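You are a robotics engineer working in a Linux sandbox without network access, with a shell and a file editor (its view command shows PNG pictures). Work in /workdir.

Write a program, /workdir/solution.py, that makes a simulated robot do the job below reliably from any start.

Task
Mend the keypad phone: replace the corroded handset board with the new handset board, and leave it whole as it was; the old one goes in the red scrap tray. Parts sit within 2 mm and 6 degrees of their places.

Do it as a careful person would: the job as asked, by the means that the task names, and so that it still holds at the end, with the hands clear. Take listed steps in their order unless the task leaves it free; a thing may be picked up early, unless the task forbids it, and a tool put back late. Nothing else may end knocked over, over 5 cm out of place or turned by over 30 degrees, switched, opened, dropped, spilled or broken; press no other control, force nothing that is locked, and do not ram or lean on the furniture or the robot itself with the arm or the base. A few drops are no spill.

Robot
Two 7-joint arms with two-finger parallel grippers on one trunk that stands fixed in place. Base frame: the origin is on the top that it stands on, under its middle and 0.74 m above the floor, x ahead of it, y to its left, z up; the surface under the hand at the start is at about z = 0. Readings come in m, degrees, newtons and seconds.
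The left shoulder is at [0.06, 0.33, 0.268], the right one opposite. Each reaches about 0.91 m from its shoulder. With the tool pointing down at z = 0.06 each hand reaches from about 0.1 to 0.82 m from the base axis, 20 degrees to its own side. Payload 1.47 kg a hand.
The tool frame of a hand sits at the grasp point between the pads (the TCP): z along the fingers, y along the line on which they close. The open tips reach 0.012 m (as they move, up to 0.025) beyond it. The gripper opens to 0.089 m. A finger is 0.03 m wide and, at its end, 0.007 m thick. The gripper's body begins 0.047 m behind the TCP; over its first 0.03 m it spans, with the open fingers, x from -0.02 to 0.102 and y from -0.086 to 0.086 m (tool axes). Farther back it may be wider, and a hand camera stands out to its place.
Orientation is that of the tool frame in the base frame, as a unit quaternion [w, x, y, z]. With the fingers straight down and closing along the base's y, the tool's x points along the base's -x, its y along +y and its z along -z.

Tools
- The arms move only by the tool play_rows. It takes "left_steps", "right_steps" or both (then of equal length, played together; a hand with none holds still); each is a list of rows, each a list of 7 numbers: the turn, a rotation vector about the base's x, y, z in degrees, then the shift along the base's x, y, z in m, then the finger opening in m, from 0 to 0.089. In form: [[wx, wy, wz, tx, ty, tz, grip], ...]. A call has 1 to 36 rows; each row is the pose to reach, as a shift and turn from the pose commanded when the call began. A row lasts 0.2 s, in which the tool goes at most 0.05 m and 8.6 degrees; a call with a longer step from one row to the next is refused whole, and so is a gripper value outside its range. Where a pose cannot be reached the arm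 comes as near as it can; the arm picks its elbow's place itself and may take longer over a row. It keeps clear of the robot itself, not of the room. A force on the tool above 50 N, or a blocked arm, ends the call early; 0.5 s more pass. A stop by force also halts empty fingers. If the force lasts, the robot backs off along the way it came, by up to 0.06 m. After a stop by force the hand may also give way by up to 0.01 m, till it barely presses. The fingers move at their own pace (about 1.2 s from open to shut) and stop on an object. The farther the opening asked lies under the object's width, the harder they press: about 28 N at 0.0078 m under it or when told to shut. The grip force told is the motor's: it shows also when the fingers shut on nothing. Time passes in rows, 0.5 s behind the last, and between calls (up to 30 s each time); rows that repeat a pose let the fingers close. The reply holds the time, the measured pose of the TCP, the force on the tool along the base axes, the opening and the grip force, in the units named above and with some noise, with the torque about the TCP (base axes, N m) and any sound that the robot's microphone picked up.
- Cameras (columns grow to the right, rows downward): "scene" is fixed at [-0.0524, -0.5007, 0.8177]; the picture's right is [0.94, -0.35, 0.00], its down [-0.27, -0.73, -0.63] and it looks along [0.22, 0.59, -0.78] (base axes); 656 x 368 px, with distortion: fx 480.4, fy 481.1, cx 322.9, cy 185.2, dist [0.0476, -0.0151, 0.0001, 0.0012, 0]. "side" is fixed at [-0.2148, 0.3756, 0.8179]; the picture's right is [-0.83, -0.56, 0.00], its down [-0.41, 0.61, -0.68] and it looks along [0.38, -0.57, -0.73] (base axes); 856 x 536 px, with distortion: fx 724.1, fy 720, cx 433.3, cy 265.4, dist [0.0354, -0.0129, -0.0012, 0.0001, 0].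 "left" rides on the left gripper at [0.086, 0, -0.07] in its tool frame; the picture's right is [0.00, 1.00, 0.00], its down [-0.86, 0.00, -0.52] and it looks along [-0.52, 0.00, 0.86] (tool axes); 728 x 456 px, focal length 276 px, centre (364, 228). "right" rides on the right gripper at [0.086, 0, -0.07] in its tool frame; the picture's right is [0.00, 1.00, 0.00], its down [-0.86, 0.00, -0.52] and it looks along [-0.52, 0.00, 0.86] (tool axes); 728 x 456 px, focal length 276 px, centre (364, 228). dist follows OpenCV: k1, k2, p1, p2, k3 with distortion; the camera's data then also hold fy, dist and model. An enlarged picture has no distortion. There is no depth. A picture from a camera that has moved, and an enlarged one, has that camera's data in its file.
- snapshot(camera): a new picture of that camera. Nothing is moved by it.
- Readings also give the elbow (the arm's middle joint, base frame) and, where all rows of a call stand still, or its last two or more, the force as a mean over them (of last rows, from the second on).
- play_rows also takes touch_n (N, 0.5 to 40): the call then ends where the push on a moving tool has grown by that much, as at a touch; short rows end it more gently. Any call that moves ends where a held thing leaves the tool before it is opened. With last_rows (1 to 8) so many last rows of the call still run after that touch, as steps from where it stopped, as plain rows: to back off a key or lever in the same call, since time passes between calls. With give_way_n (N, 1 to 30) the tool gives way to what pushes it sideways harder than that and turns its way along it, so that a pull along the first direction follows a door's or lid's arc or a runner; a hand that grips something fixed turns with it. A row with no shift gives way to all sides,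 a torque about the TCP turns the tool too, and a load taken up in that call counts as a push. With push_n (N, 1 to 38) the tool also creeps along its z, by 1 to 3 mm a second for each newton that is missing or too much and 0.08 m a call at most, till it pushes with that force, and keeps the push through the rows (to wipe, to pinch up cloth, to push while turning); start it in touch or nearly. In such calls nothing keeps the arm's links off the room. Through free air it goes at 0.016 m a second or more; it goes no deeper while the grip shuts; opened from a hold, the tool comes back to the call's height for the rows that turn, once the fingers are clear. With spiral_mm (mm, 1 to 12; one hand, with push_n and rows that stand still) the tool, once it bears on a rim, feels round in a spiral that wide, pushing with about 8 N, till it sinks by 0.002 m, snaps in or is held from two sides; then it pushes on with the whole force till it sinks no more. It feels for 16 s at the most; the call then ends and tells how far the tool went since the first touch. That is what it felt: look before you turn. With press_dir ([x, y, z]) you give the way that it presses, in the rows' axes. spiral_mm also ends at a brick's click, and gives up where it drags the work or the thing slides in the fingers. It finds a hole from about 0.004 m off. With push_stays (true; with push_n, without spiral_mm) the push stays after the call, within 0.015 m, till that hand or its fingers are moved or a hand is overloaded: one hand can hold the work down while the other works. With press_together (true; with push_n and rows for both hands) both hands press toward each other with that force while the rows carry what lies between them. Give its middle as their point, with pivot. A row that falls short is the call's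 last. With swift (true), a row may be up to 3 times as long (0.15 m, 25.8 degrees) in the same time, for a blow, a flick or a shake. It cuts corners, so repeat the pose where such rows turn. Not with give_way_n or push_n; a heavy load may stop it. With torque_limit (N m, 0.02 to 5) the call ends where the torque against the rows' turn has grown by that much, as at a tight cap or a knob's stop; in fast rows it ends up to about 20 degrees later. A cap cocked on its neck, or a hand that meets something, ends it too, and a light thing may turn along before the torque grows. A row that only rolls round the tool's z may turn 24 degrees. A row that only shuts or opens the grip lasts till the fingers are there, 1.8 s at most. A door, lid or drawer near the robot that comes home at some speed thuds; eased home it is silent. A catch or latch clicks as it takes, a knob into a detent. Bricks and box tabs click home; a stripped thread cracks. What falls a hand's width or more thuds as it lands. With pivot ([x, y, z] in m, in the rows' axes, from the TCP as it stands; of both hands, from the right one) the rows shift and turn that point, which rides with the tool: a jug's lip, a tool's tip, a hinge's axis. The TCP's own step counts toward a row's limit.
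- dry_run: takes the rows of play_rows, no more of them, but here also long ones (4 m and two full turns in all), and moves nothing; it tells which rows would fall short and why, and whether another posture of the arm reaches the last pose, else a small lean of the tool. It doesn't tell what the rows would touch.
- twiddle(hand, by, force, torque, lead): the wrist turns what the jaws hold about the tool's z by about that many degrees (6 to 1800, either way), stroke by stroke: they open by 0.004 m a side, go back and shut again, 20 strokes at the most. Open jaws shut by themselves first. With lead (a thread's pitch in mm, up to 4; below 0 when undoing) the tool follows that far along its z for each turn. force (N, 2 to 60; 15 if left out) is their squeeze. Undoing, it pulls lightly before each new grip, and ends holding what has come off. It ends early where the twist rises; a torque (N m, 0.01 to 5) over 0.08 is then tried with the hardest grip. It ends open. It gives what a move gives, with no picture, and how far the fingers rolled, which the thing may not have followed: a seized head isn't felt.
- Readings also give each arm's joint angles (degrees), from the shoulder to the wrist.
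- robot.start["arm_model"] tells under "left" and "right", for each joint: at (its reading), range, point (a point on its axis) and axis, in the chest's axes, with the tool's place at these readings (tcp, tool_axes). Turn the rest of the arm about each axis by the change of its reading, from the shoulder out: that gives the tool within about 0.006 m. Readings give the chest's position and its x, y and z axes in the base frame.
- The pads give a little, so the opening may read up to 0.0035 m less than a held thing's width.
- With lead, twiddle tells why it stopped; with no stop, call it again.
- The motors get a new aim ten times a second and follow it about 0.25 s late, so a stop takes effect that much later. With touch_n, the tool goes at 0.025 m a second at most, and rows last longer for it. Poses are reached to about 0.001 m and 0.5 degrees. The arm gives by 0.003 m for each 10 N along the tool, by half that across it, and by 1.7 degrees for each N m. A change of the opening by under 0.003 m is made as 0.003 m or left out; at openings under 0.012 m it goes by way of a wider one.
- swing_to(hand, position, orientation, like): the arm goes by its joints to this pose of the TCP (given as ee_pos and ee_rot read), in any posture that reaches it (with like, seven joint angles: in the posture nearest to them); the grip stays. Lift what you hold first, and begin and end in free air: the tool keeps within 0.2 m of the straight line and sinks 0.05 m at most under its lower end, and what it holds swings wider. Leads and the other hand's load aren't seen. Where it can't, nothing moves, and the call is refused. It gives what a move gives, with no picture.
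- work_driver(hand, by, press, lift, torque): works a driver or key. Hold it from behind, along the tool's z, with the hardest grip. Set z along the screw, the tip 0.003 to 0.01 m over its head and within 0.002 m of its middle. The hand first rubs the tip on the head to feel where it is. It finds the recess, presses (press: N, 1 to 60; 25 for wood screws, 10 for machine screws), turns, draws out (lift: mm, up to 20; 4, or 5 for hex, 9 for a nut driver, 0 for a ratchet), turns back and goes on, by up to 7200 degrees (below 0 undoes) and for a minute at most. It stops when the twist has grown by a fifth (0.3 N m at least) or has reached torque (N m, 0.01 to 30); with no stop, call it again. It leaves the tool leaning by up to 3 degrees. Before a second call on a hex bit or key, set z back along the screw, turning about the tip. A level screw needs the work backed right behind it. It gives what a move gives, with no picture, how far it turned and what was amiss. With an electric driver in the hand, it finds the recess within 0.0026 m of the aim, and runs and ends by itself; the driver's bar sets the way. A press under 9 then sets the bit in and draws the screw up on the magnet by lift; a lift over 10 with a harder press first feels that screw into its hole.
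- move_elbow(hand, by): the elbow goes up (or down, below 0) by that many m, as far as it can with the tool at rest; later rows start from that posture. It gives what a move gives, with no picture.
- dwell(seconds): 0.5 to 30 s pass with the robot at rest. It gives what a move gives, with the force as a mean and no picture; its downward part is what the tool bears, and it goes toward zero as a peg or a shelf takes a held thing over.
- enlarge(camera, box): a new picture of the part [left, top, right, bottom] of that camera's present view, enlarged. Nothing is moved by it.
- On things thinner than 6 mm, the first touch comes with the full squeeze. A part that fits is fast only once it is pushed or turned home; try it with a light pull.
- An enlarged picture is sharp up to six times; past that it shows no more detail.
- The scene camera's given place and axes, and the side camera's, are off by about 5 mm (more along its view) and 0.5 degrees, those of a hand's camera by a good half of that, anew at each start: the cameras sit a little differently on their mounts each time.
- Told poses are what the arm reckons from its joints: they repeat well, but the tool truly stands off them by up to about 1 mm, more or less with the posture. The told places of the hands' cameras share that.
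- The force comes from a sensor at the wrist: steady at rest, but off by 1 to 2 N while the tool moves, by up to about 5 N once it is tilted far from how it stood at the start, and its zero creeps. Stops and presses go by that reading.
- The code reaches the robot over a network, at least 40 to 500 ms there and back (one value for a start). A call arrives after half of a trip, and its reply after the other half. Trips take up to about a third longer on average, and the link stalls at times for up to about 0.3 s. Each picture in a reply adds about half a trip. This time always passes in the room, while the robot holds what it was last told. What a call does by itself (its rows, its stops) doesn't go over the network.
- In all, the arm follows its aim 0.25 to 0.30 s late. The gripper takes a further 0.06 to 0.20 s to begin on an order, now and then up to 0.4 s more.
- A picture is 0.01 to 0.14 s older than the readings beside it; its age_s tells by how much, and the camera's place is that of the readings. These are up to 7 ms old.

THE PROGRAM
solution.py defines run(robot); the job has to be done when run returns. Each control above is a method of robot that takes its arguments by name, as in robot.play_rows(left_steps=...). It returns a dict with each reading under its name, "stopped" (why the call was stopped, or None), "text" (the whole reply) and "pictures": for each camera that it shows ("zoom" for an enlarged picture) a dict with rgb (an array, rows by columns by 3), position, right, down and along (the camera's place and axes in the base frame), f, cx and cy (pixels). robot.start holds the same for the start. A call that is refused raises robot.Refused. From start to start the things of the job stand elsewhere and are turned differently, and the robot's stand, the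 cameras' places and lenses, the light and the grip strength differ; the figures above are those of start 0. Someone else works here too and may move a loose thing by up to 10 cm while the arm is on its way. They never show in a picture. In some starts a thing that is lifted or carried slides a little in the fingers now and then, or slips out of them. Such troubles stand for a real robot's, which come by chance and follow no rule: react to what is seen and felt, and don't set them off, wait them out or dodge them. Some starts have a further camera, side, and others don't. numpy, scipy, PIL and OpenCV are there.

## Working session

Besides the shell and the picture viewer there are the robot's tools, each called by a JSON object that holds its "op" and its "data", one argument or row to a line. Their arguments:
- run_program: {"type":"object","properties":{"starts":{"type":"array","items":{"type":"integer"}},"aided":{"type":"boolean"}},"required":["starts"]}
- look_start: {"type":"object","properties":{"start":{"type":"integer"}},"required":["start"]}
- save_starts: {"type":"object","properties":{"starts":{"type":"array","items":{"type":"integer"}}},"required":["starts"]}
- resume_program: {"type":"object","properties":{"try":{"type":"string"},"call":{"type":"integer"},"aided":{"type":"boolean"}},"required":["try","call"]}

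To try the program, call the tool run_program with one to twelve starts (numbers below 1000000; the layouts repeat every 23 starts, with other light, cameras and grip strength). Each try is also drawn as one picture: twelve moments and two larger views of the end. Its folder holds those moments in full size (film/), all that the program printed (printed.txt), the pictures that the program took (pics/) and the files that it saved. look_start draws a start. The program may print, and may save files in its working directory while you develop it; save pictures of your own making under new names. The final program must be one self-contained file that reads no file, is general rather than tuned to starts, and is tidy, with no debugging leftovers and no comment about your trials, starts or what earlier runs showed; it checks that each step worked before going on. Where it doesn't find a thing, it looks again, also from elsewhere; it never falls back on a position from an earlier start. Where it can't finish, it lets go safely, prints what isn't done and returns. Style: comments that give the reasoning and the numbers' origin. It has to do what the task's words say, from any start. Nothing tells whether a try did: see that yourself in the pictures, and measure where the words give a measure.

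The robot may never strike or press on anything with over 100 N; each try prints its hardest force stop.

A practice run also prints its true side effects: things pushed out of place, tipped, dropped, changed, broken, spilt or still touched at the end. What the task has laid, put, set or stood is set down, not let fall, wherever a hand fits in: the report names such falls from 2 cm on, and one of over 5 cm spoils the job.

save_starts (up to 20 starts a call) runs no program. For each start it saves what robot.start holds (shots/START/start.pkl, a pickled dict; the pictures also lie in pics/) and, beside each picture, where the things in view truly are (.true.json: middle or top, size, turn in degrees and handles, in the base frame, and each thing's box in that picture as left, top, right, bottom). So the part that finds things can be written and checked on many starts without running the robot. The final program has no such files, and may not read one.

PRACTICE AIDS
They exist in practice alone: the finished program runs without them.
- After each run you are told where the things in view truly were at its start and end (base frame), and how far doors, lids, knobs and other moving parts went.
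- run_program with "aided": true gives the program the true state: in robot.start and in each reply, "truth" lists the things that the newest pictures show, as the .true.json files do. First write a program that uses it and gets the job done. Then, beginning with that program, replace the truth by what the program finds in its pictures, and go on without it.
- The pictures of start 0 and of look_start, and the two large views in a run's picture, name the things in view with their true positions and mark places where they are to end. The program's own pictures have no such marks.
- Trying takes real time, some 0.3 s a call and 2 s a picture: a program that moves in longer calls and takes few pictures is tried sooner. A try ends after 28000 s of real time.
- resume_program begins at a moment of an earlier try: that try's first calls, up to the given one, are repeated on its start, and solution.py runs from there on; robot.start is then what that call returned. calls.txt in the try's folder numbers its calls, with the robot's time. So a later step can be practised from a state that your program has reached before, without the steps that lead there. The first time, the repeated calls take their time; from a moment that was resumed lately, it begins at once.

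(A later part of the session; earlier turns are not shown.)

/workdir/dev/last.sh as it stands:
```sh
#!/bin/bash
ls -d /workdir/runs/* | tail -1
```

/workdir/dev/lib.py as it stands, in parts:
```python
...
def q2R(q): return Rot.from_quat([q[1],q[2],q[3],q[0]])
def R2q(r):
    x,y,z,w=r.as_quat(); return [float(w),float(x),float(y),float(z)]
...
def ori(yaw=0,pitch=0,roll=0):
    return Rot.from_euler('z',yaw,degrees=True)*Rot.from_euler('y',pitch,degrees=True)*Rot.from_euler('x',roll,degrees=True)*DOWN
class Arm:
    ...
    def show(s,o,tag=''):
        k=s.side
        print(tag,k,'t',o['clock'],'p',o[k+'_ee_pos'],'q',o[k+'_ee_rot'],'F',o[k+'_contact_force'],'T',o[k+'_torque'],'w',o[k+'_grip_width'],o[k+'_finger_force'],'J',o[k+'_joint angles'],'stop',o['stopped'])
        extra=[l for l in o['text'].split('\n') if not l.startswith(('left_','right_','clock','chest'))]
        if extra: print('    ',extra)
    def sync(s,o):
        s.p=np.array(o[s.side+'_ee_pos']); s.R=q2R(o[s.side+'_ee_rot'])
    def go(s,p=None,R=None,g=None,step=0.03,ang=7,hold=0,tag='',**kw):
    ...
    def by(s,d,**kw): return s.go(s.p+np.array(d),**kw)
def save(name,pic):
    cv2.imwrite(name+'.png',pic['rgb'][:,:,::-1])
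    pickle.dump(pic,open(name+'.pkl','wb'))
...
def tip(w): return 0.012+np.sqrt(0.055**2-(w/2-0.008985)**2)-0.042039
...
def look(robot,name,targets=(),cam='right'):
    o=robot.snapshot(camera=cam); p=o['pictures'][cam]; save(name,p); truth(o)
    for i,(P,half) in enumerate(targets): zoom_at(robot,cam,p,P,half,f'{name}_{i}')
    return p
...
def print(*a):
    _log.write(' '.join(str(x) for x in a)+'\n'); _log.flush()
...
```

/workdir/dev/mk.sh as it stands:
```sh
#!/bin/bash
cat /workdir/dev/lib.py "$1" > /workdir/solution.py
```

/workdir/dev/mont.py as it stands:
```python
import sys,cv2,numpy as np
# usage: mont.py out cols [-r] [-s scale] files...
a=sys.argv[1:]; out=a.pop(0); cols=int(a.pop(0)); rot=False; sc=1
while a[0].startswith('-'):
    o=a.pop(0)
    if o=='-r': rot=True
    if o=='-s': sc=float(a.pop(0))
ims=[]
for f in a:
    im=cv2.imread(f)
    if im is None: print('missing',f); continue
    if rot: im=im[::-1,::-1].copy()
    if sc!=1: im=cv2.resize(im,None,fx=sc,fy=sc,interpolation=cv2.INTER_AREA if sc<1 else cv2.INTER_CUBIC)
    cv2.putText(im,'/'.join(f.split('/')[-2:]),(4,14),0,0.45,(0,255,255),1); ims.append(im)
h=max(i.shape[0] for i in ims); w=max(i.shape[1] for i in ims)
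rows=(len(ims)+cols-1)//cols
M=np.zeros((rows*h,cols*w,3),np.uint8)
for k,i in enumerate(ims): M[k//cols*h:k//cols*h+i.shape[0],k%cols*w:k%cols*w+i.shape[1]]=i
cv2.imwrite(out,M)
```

View /workdir/pics/m.png

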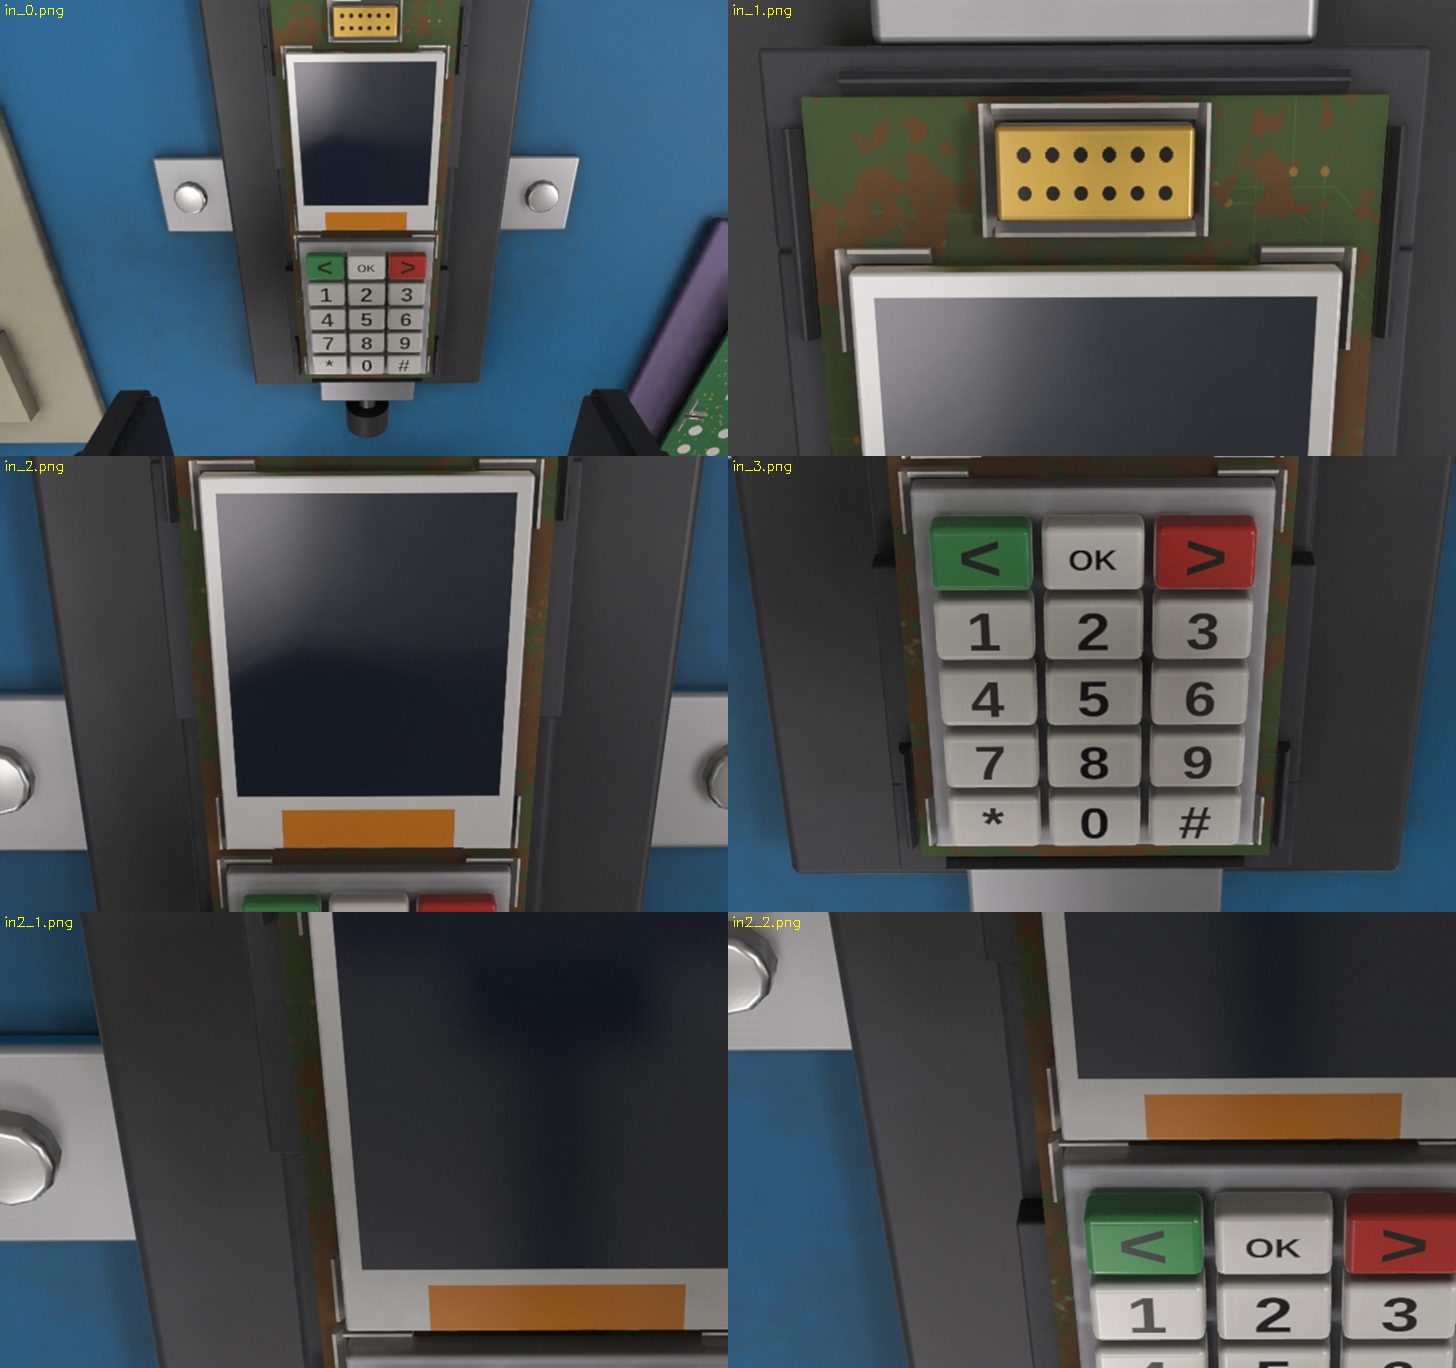

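View /workdir/pics/m2.png

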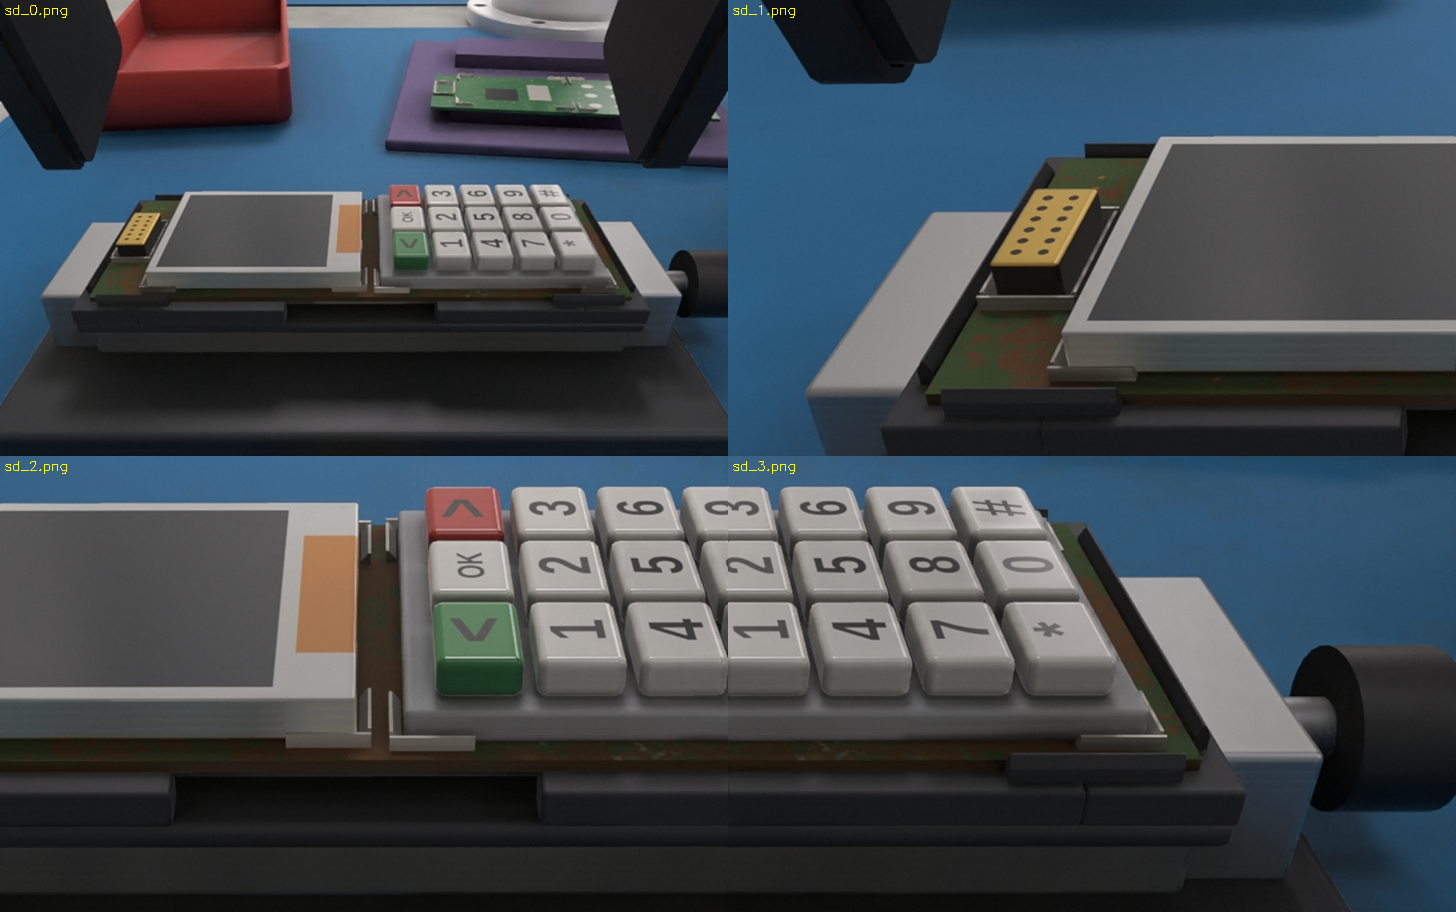

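```bash
cd /workdir; cat > dev/rect.py <<'E'
import sys,pickle,numpy as np,cv2
def proj(pic,P):
    d=np.asarray(P,float)-np.array(pic['position'])
    z=d@np.array(pic['along'])
    return np.stack([pic['cx']+pic['f']*(d@np.array(pic['right']))/z, pic['cy']+pic.get('fy',pic['f'])*(d@np.array(pic['down']))/z],-1)
def back(pic,u,v,z):
    r=np.array(pic['along'])+np.array(pic['right'])*(u-pic['cx'])/pic['f']+np.array(pic['down'])*(v-pic['cy'])/pic['f']
    p=np.array(pic['position']); return p+r*(z-p[2])/r[2]
def rect(pic,x0,x1,y0,y1,z,res,grid=0.01):
    xs=np.arange(x1,x0,-res); ys=np.arange(y1,y0,-res)
    X,Y=np.meshgrid(xs,ys,indexing='ij'); uv=proj(pic,np.stack([X,Y,X*0+z],-1)).astype(np.float32)
    im=cv2.remap(pic['rgb'][:,:,::-1].copy(),uv[...,0],uv[...,1],cv2.INTER_CUBIC)
    if grid:
        for x in np.arange(np.ceil(x0/grid)*grid,x1,grid):
            r=int(round((x1-x)/res)); im[min(r,len(xs)-1),::4]=(0,255,255); cv2.putText(im,f'{x*1000:.0f}',(0,r),0,0.35,(0,255,255))
        for y in np.arange(np.ceil(y0/grid)*grid,y1,grid):
            c=int(round((y1-y)/res)); im[::4,min(c,len(ys)-1)]=(0,255,255); cv2.putText(im,f'{y*1000:.0f}',(c,10),0,0.35,(0,255,255))
    return im
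def load(f): return pickle.load(open(f,'rb'))
E
python3 - <<'E'
import sys; sys.path.insert(0,'dev')
from rect import *
p=load('runs/005_start0/a.pkl'); print({k:v for k,v in p.items() if k!='rgb'})
print({k:v for k,v in load('runs/005_start0/b_0.pkl').items() if k!='rgb'})
cv2.imwrite('pics/m.png',rect(p,0.0,0.32,-0.28,0.28,0.014,0.0004,0.02))
E
```

```text
{'position': array([0.2748, 0.    , 0.2305]), 'right': array([-0.0052, -1.    ,  0.0056]), 'down': array([-0.8574,  0.0073,  0.5145]), 'along': array([-0.5146, -0.002 , -0.8574]), 'f': 276.0, 'cx': 364.0, 'cy': 228.0, 'age_s': 0.033}
{'position': array([0.2746, 0.0004, 0.1605]), 'right': array([-0.0054, -1.    ,  0.005 ]), 'down': array([-0.8576,  0.0073,  0.5143]), 'along': array([-0.5143, -0.0015, -0.8576]), 'f': 669.6, 'cx': 364.0, 'cy': 198.9, 'age_s': 0.029}
```

View /workdir/pics/m.png

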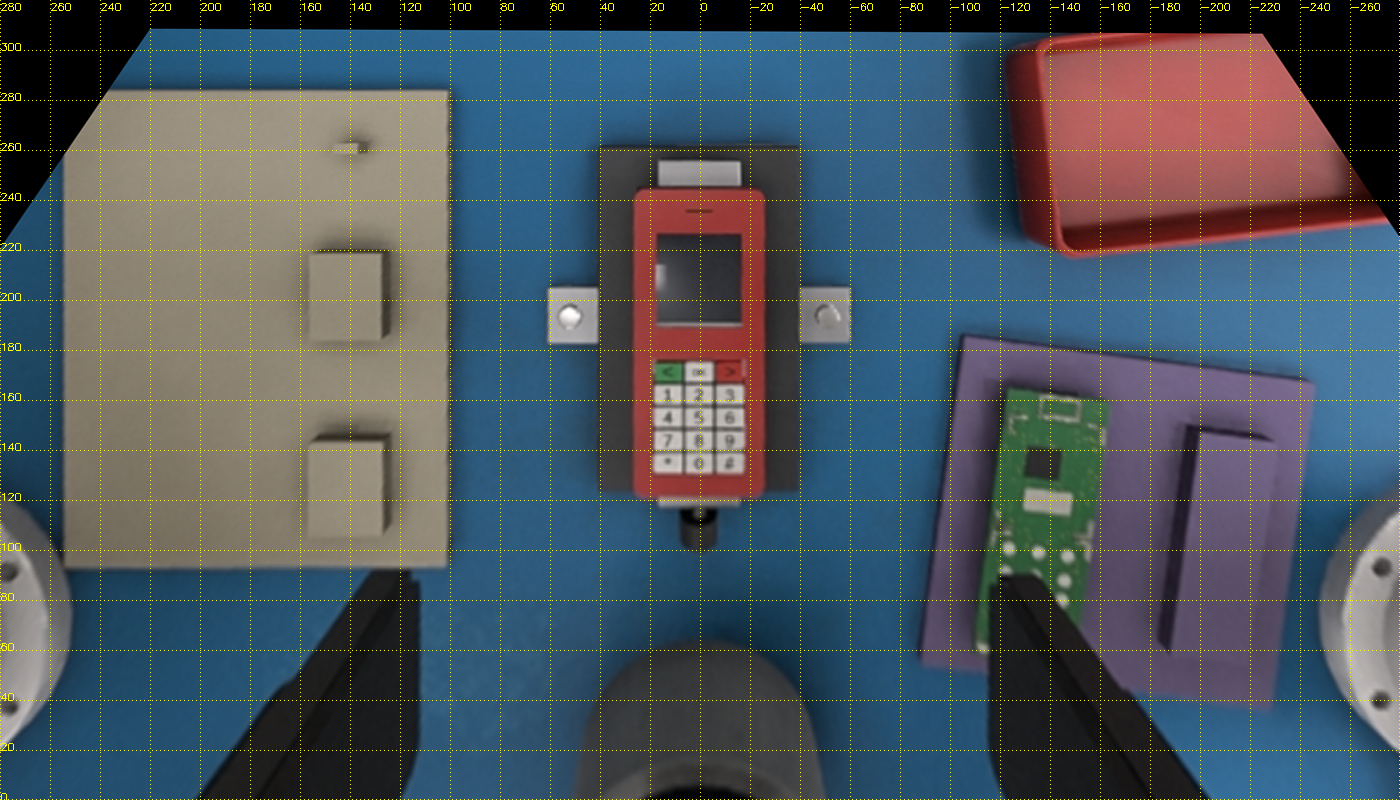

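```bash
cd /workdir; tail -2 runs/006_start0/calls.txt; cat > dev/e5.py <<'E'
Y0=0.0008
def settle(R,p,n=2):
    for i in range(n):
        o=R.last; e=np.array(p)-np.array(o['right_ee_pos'])
        w=ori(180)*q2R(o['right_ee_rot']).inv()
        R.go(R.p+e,w*R.R,tag='settle')
def pick(robot,R,name,x,w,op,ztip,half):
    R.go([x,Y0,0.075],ori(180),g=w+op)
    R.go([x,Y0,ztip+tip(w+op)+0.004]); settle(R,[x,Y0,ztip+tip(w+op)+0.004],1)
    o=R.by([0,0,-0.009],step=0.0005,touch_n=1.5,tag=name+' touch')
    print('tip z',o['right_ee_pos'][2]-tip(w+op))
    R.by([0,0,tip(w)-tip(w+op)+0.0005],tag='back')
    R.go(g=w-0.004,hold=2,tag='grip')
    look(robot,name+'_g',[([x,0,0.03],half)])
    R.by([0,0,0.004],step=0.001,tag='lift'); R.by([0,0,0.025],tag='lift')
    look(robot,name+'_h',[([x,0,0.06],half)])
def put(robot,R,name,x,y,w,op,zt,half):
    R.go([x,y,0.08]); R.go([x,y,zt+tip(w)+0.004])
    o=R.by([0,0,-0.009],step=0.0005,touch_n=1.5,tag=name+' put')
    R.go(g=w+op,hold=1,tag='open'); R.go([x,y,0.08],ori(180))
    look(robot,name+'_r',[([x,y,0.016],half)])
def run(robot):
    R=Arm(robot,'right'); R.g=0.089; R.p=np.array([0.19,0,0.11]); R.R=ori(180)
    pick(robot,R,'key',0.163,0.037,0.008,0.028,100)
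    put(robot,R,'key',0.125,0.14,0.037,0.008,0.015,80)
    pick(robot,R,'dis',0.211,0.036,0.008,0.029,100)
    put(robot,R,'dis',0.2,0.14,0.036,0.008,0.016,80)
    pick(robot,R,'cap',0.239,0.014,0.006,0.029,61)
    put(robot,R,'cap',0.26,0.14,0.014,0.006,0.016,61)
    R.go([0.18,0,0.085],g=0.089)
    look(robot,'old',[([0.195,0,0.027],200)])
    pick(robot,R,'brd',0.19,0.042,0.010,0.025,170)
E
dev/mk.sh dev/e5.py
```

```text
76 110.5 s play_rows
77 114.0 s play_rows
```

{"op": "resume_program", "data": {
  "try": "006_start0",
  "call": 77,
  "aided": true
}}

```text
start 0: the program ran to its end; ended at 213 s after 72 calls; force stops 1, the hardest at 51 N; side effects: none; picture: runs/007_start0/film.png
truly, at the start (base frame, m): new handset board middle [0.108, -0.139, 0.015], turned -98.0 degrees; keypad middle [0.163, 0.0, 0.031], turned -90.0 degrees; small display middle [0.211, 0.0, 0.029], turned -90.0 degrees; front cover middle [0.19, 0.0, 0.029], turned -90.0 degrees; scrap top [0.27, -0.207, 0.006], turned -84.0 degrees; leaflet middle [0.486, 0.122, 0.133], turned -89.0 degrees; red scrap tray middle [0.27, -0.207, 0.015], turned -84.0 degrees; washer middle [0.247, -0.447, 0.015], turned -90.0 degrees; washer middle [0.247, -0.492, 0.015], turned -90.0 degrees; clamp jaw middle [0.18, -0.451, 0.015], turned -90.0 degrees; purple board rest middle [0.103, -0.176, 0.008], turned -98.0 degrees; cream cover rest middle [0.185, 0.185, 0.008], turned -90.0 degrees; thumb nut middle [0.247, -0.56, 0.014], turned -90.0 degrees; grey clamp rest middle [0.185, -0.515, 0.008], turned -90.0 degrees
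truly, at the end (base frame, m): new handset board middle [0.108, -0.139, 0.015], turned -98.0 degrees; keypad middle [0.124, 0.139, 0.017], turned -90.0 degrees; small display middle [0.2, 0.14, 0.016], turned -90.0 degrees; front cover middle [0.185, 0.214, 0.01], turned -90.0 degrees; corroded handset board middle [0.19, 0.0, 0.027], turned -90.0 degrees; scrap top [0.27, -0.207, 0.006], turned -84.0 degrees; cream cover rest middle [0.185, 0.185, 0.008], turned -90.0 degrees; purple board rest middle [0.103, -0.176, 0.008], turned -98.0 degrees; red scrap tray middle [0.27, -0.207, 0.015], turned -84.0 degrees; leaflet middle [0.486, 0.122, 0.133], turned -89.0 degrees; brown return box right front ear middle [0.271, 0.631, 0.002], turned to -0.0 degrees (shut 90.0, open 0.0); mended orange phone middle [0.15, 0.465, 0.008], turned -90.0 degrees; brown return box inner wall middle [0.15, 0.577, 0.002], turned to -0.0 degrees (shut 90.0, open 0.0); brown return box wall top middle [0.15, 0.605, 0.002], turned to -0.0 degrees (shut 90.0, open 0.0); leaflet middle [0.469, 0.8, 0.133], turned -90.0 degrees; brown return box front wall middle [0.15, 0.632, 0.002], turned to -0.0 degrees (shut 90.0, open 0.0)
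truly, parts that move: brown return box right front ear turns from 90 (shut) to 0 (open) degrees: -0 at the start, -0 to -0 on the way, -0 at the end; brown return box inner wall turns from 90 (shut) to 0 (open) degrees: -0 at the start, -0 to -0 on the way, -0 at the end; brown return box wall top turns from 90 (shut) to 0 (open) degrees: -0 at the start, -0 to -0 on the way, -0 at the end; brown return box front wall turns from 90 (shut) to 0 (open) degrees: -0 at the start, -0 to -0 on the way, -0 at the end; brown return box right side turns from 90 (shut) to 0 (open) degrees: 0 at the start, 0 to 0 on the way, 0 at the end
```

```bash
cd $(/workdir/dev/last.sh); pwd; cat log.txt | sed 's/new hands[^|]*| //; s/front cov[^|]*| //; s/stopped in row/sr/' | cut -c1-200;  python3 ../../dev/mont.py ../../pics/m.png 3 -s 0.8 key_g_0.png key_h_0.png key_r_0.png dis_g_0.png dis_h_0.png dis_r_0.png cap_g_0.png cap_h_0.png cap_r_0.png old_0.png brd_g_0.png brd_h_0.png
```

```text
/workdir/runs/007_start0
settle 118.3 [0.163, 0.0013, 0.0553] [0.23, -0.23, 0.34] F [0.2, -0.2, 0.0] T [0.04, 0.03, 0.0] w 0.0447 0.0 
key touch 121.0 [0.1633, 0.0015, 0.0516] [0.23, -0.23, 0.23] F [0.0, -0.1, 0.1] T [-0.02, 0.0, 0.0] w 0.0447 0.2 sr 9 (right hand): the force on the tool changed
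tip z 0.028325354701633845
back 122.2 [0.1632, 0.0017, 0.0529] [0.23, -0.23, 0.34] F [0.2, -0.3, 0.2] T [0.06, 0.01, 0.0] w 0.0447 0.1 
grip 124.2 [0.1636, 0.0016, 0.055] [0.11, -0.23, 0.23] F [-0.1, -2.1, 5.8] T [-0.1, 0.04, 0.0] w 0.0336 1.8 
  T keypad [0.163, 0.001, 0.03] -90.0 0 | small dis [0.212, 0.0, 0.029] -90.0 0 | receiver  [0.239, 0.0, 0.029] -90.0 0 | corroded  [0.19, 0.0, 0.027] -90.0 0
lift 127.2 [0.1634, 0.0012, 0.0572] [0.23, -0.23, 0.34] F [0.1, 0.0, 0.0] T [0.0, 0.0, 0.0] w 0.0328 0.3 
lift 128.3 [0.1628, 0.0007, 0.0822] [0.23, -0.34, 0.34] F [0.0, 0.2, 0.2] T [-0.03, -0.01, 0.0] w 0.0328 0.6 
  T keypad [0.163, 0.0, 0.057] -90.0 0 | small dis [0.212, 0.0, 0.029] -90.0 0 | receiver  [0.239, 0.0, 0.029] -90.0 0 | corroded  [0.19, 0.0, 0.027] -90.0 0
key put 134.6 [0.125, 0.1396, 0.0426] [0.23, -0.23, 0.23] F [0.0, 0.2, 0.6] T [-0.03, -0.01, 0.0] w 0.0328 0.3 sr 4 (right hand): the force on the tool changed
open 136.2 [0.125, 0.1396, 0.0425] [0.23, -0.23, 0.23] F [-0.3, 0.0, 0.4] T [0.01, -0.07, 0.0] w 0.0447 0.1 
  T keypad [0.124, 0.139, 0.017] -90.0 0 | small dis [0.212, 0.0, 0.029] -90.0 0 | corroded  [0.19, 0.0, 0.027] -90.0 0
settle 143.1 [0.211, 0.0009, 0.0562] [0.34, -0.23, 0.34] F [0.0, 0.0, 0.1] T [0.02, -0.02, 0.0] w 0.0447 0.1 
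dis touch 147.2 [0.211, -0.0002, 0.0503] [0.46, -0.11, 0.11] F [-7.4, -0.9, 8.7] T [1.74, 0.15, 0.05] w 0.0441 14.9 sr 16 (right hand): the force on the tool change
tip z 0.026901094212067024
back 148.6 [0.2103, 0.0007, 0.052] [0.46, -0.11, 0.11] F [0.3, 0.2, 1.1] T [0.01, -0.01, 0.0] w 0.0391 0.0 
grip 150.5 [0.2107, 0.0006, 0.0525] [0.34, -0.11, 0.11] F [-0.3, -0.1, 2.8] T [0.0, -0.04, 0.0] w 0.036 18.0 
  T keypad [0.124, 0.139, 0.017] -90.0 0 | small dis [0.211, 0.0, 0.029] -90.0 0 | receiver  [0.239, 0.0, 0.029] -90.0 0 | corroded  [0.19, 0.0, 0.027] -90.0 0
lift 153.7 [0.2108, 0.0003, 0.0551] [0.23, -0.11, 0.11] F [0.1, 0.3, 0.5] T [-0.03, 0.0, 0.0] w 0.036 17.6 
lift 154.8 [0.2108, 0.0004, 0.08] [0.23, -0.11, 0.11] F [0.4, 0.5, 0.0] T [-0.07, 0.04, -0.01] w 0.036 17.9 
  T keypad [0.124, 0.139, 0.017] -90.0 0 | small dis [0.211, 0.0, 0.057] -90.0 0 | receiver  [0.239, 0.0, 0.029] -90.0 0 | corroded  [0.19, 0.0, 0.027] -90.0 0
dis put 162.2 [0.1999, 0.1409, 0.0395] [0.23, -0.11, 0.11] F [0.0, 0.2, 0.8] T [-0.02, -0.01, 0.0] w 0.036 18.2 sr 10 (right hand): the force on the tool change
open 163.8 [0.1999, 0.1409, 0.0394] [0.23, -0.11, 0.11] F [0.3, 0.2, 0.5] T [-0.02, 0.04, 0.0] w 0.0441 0.0 
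  T keypad [0.124, 0.139, 0.017] -90.0 0 | small dis [0.2, 0.14, 0.016] -90.0 0 | receiver  [0.239, 0.0, 0.029] -90.0 0 | corroded  [0.19, 0.0, 0.027] -90.0 0
settle 170.5 [0.239, 0.0005, 0.058] [-0.0, -0.0, 0.0] F [0.3, 0.1, 0.4] T [-0.01, 0.03, 0.0] w 0.02 0.1 
cap touch 173.5 [0.2389, 0.0008, 0.0546] [-0.0, -0.0, 0.0] F [0.3, 0.2, 0.5] T [0.01, 0.04, 0.0] w 0.02 0.3 sr 10 (right hand): the force on the tool change
tip z 0.02964836647937215
back 174.7 [0.2389, 0.0008, 0.0546] [-0.0, -0.0, 0.0] F [0.2, 0.2, 0.5] T [0.0, 0.01, 0.0] w 0.02 0.1 
grip 176.8 [0.2391, 0.0006, 0.0554] [-0.0, -0.0, 0.0] F [0.2, -0.1, 0.3] T [0.03, 0.02, 0.0] w 0.0139 17.2 
  T keypad [0.124, 0.139, 0.017] -90.0 0 | small dis [0.2, 0.14, 0.016] -90.0 0 | receiver  [0.239, 0.0, 0.03] -90.0 0 | corroded  [0.19, 0.0, 0.027] -90.0 0
lift 179.8 [0.2391, 0.0008, 0.0587] [-0.0, -0.0, 0.0] F [0.1, 0.2, 0.1] T [-0.01, 0.0, 0.0] w 0.0139 17.3 
lift 180.9 [0.239, 0.0011, 0.0843] [-0.0, -0.0, 0.0] F [0.2, 0.0, 0.3] T [0.01, 0.0, 0.0] w 0.0139 17.7 
  T keypad [0.124, 0.139, 0.017] -90.0 0 | small dis [0.2, 0.14, 0.016] -90.0 0 | receiver  [0.239, 0.001, 0.059] -90.0 0 | corroded  [0.19, 0.0, 0.027] -90.0 0
cap put 188.3 [0.2601, 0.1403, 0.0413] [-0.0, -0.0, 0.0] F [0.0, -0.2, 0.8] T [0.01, 0.01, 0.0] w 0.0139 17.6 sr 10 (right hand): the force on the tool change
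open 189.9 [0.2601, 0.1403, 0.0412] [-0.0, -0.0, 0.0] F [0.3, 0.3, 0.3] T [-0.04, 0.03, 0.0] w 0.0203 0.1 
  T keypad [0.124, 0.139, 0.017] -90.0 0 | small dis [0.2, 0.14, 0.016] -90.0 0 | receiver  [0.26, 0.14, 0.016] -90.0 0 | corroded  [0.19, 0.0, 0.027] -90.0 0
  T keypad [0.124, 0.139, 0.017] -90.0 0 | small dis [0.2, 0.14, 0.016] -90.0 0 | receiver  [0.26, 0.14, 0.016] -90.0 0 | corroded  [0.19, 0.0, 0.027] -90.0 0
settle 199.8 [0.1901, 0.0004, 0.051] [0.11, -0.11, -0.11] F [0.4, 0.2, 0.0] T [-0.01, 0.04, 0.0] w 0.0516 0.1 
brd touch 204.4 [0.1903, 0.0001, 0.0421] [0.11, -0.11, -0.11] F [-0.1, 0.3, 0.4] T [-0.02, -0.03, 0.0] w 0.0516 0.1 
tip z 0.01983709014003409
back 205.6 [0.1903, 0.0002, 0.0442] [-0.0, -0.11, -0.11] F [0.0, 0.2, 0.2] T [-0.01, -0.01, 0.0] w 0.0516 0.1 
grip 207.5 [0.1905, 0.0006, 0.0444] [0.11, -0.11, 0.0] F [-0.8, -0.3, 4.8] T [-0.45, 0.37, 0.2] w 0.0481 27.6 
  T keypad [0.124, 0.139, 0.017] -90.0 0 | small dis [0.2, 0.14, 0.016] -90.0 0 | corroded  [0.19, 0.0, 0.027] -90.0 0
lift 210.6 [0.1905, 0.0005, 0.0446] [0.11, -0.46, 0.0] F [2.3, 7.8, -11.3] T [-0.67, -0.12, 0.05] w 0.0481 27.6 
lift 211.9 [0.1903, 0.0005, 0.0448] [0.11, -0.8, 0.0] F [-1.3, -0.6, 3.4] T [0.33, 1.04, 0.54] w 0.0476 27.5 sr 1 (right hand): the force on the tool passed 
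     ['stops so far: 1, the hardest at 51 N']
  T keypad [0.124, 0.139, 0.017] -90.0 0 | small dis [0.2, 0.14, 0.016] -90.0 0 | corroded  [0.19, 0.0, 0.027] -90.0 0
```

View /workdir/pics/m.png

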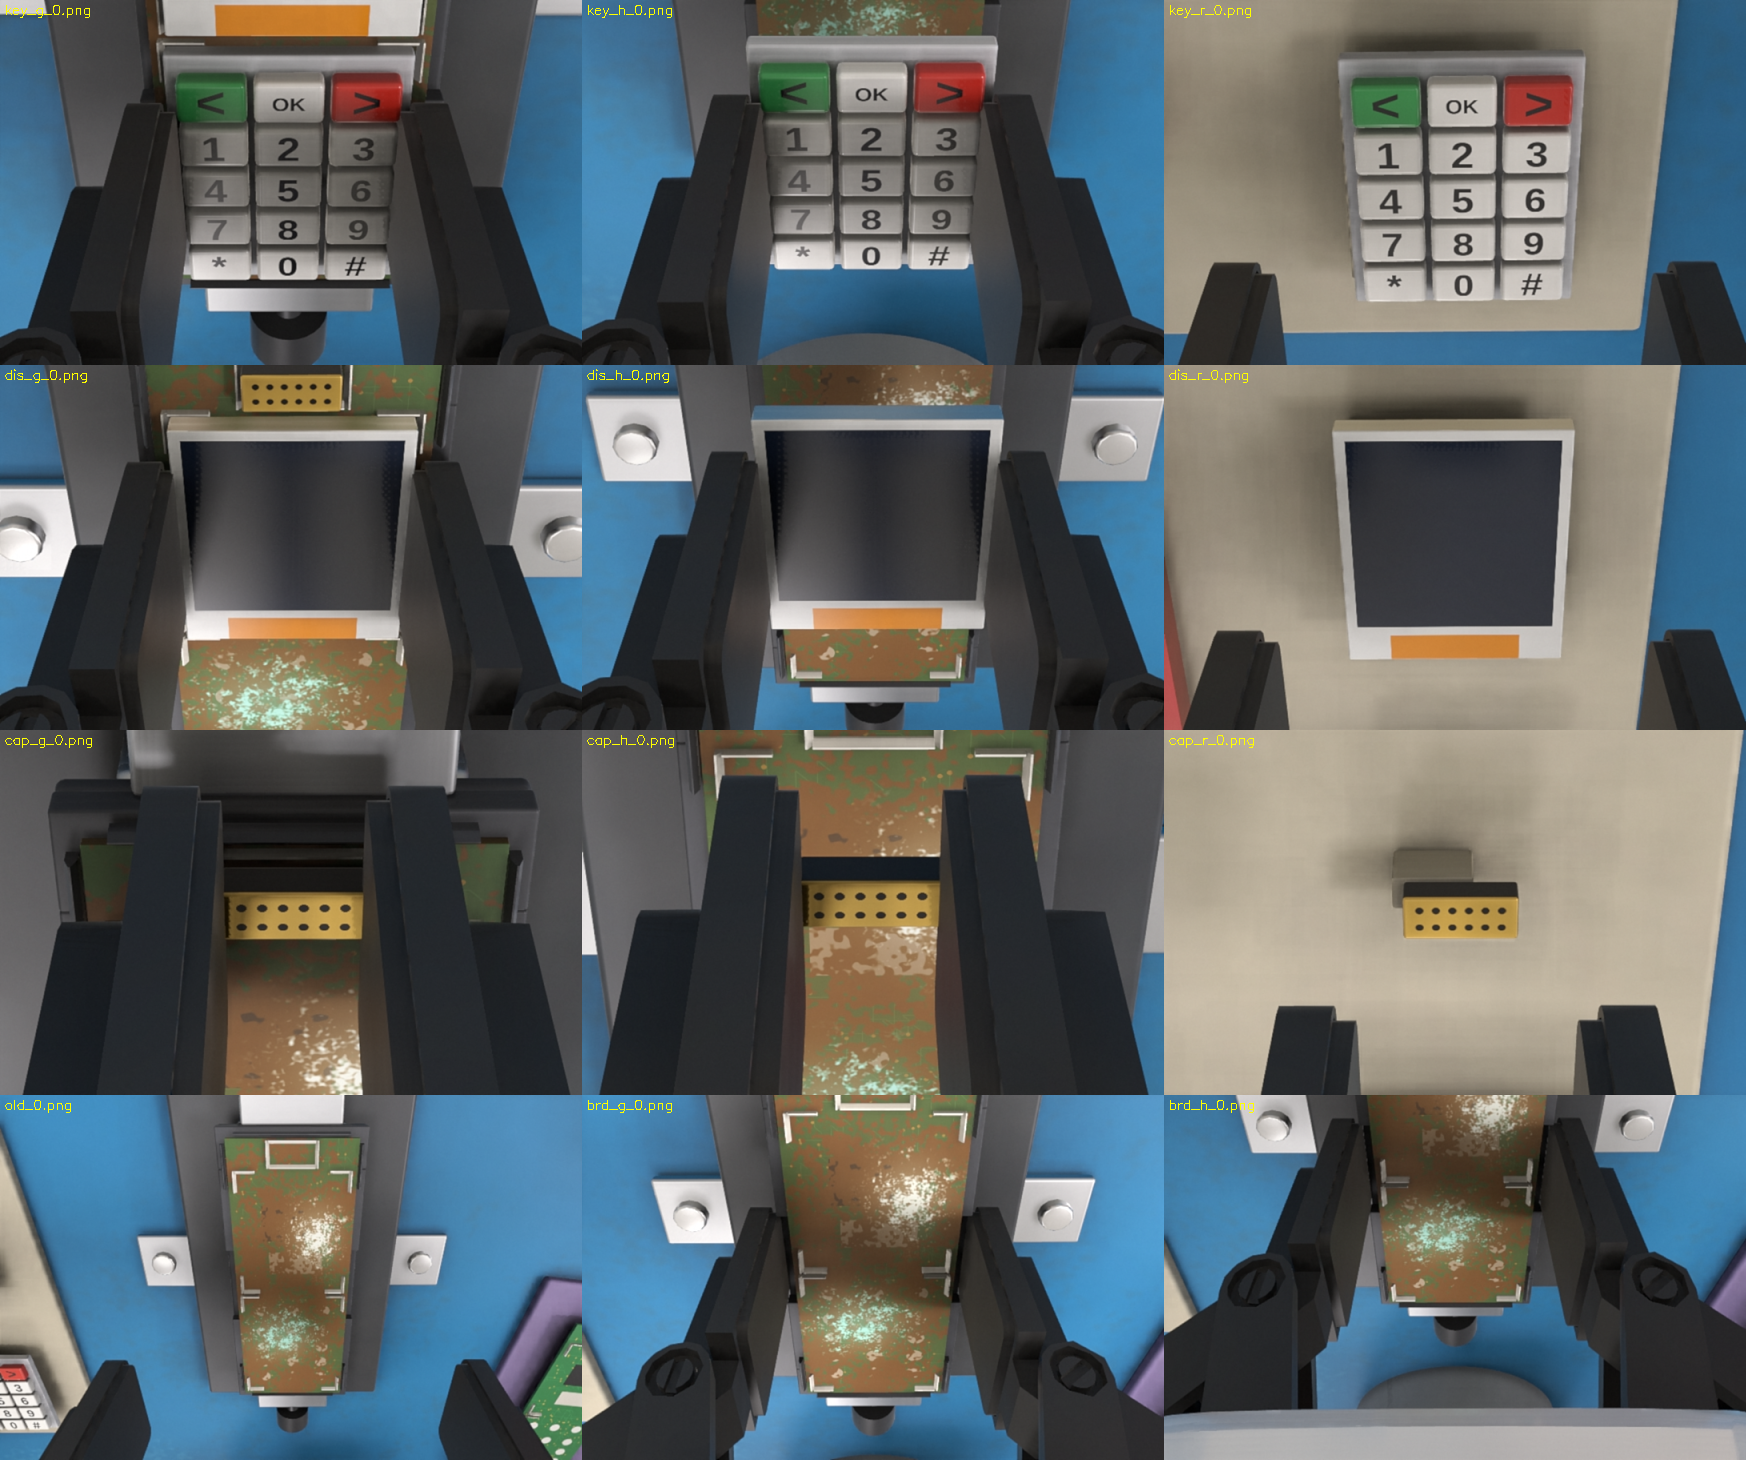

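```bash
cd /workdir; cat > dev/e6.py <<'E'
def run(robot):
    L=Arm(robot,'left'); R=Arm(robot,'right')
    L.go([0.42,0.1,0.36]); L.go([0.33,0.52,0.36],ori(40),step=0.045)
    R.go([0.27,-0.15,0.30])
    o=robot.swing_to(hand='right',position=[0.2,-0.02,0.22],orientation=R2q(ori(180)),like=[66,-20,0,145,0,55,66]); R.show(o,'swing'); R.sync(o)
    k=0
    def view(p,r,half,P=(0.19,0,0.033)):
        nonlocal k
        R.go(p,r,hold=1)
        o=robot.snapshot(camera='right'); pic=o['pictures']['right']; pic['o']={a:b for a,b in o.items() if a.startswith('right')}; save(f'v{k:02d}',pic)
        u,v=proj(pic,P); hh=half*456/728
        o=robot.enlarge(camera='right',box=[int(max(0,u-half)),int(max(0,v-hh)),int(u+half),int(v+hh)]); pic=o['pictures']['zoom']; pic['o']={a:b for a,b in o.items() if a.startswith('right')}; save(f'z{k:02d}',pic)
        k+=1
    view([0.19,0,0.17],ori(180),150)
    for yaw in (180,135,90,225,270): view([0.19,0,0.11],ori(yaw),190)
    view([0.17,0,0.08],ori(180),210)
    view([0.17,0.04,0.11],ori(180),200)
    view([0.17,-0.04,0.11],ori(180),200)
    view([0.14,0,0.12],ori(180,15),200)
    view([0.22,0,0.10],ori(180,-15),200)
    R.go([0.2,0.215,0.12],ori(180)); R.go([0.2,0.215,0.07])
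    for g in (0.089,0.05,0.02):
        R.go(g=g,hold=2)
        o=robot.enlarge(camera='right',box=[204,200,524,400] if g>0.06 else [264,230,464,355]); pic=o['pictures']['zoom']; pic['o']={a:b for a,b in o.items() if a.startswith('right')}; save(f'f{int(g*1000)}',pic)
    R.go([0.2,0.215,0.12]);R.go([0.19,0,0.12]); R.go([0.19,0,0.07],tag='at')
    for d in [(0.0003,0,0)]*3+[(-0.0003,0,0)]*4+[(0,0.0003,0)]*3+[(0,-0.0003,0)]*4+[(0,0,-0.0003)]*3+[(0,0,0.0003)]*4:
        R.by(d,tag=str((R.p+d).round(4)))
    for i in (1,2,3,2,1,0): R.go(R=ori(180+0.15*i),tag=f'yaw {0.15*i:.2f}')
    for i in (1,2,3,2,1,0): R.go(R=ori(180,0.15*i),tag=f'pitch {0.15*i:.2f}')
E
dev/mk.sh dev/e6.py
```

```text
(no output)
```

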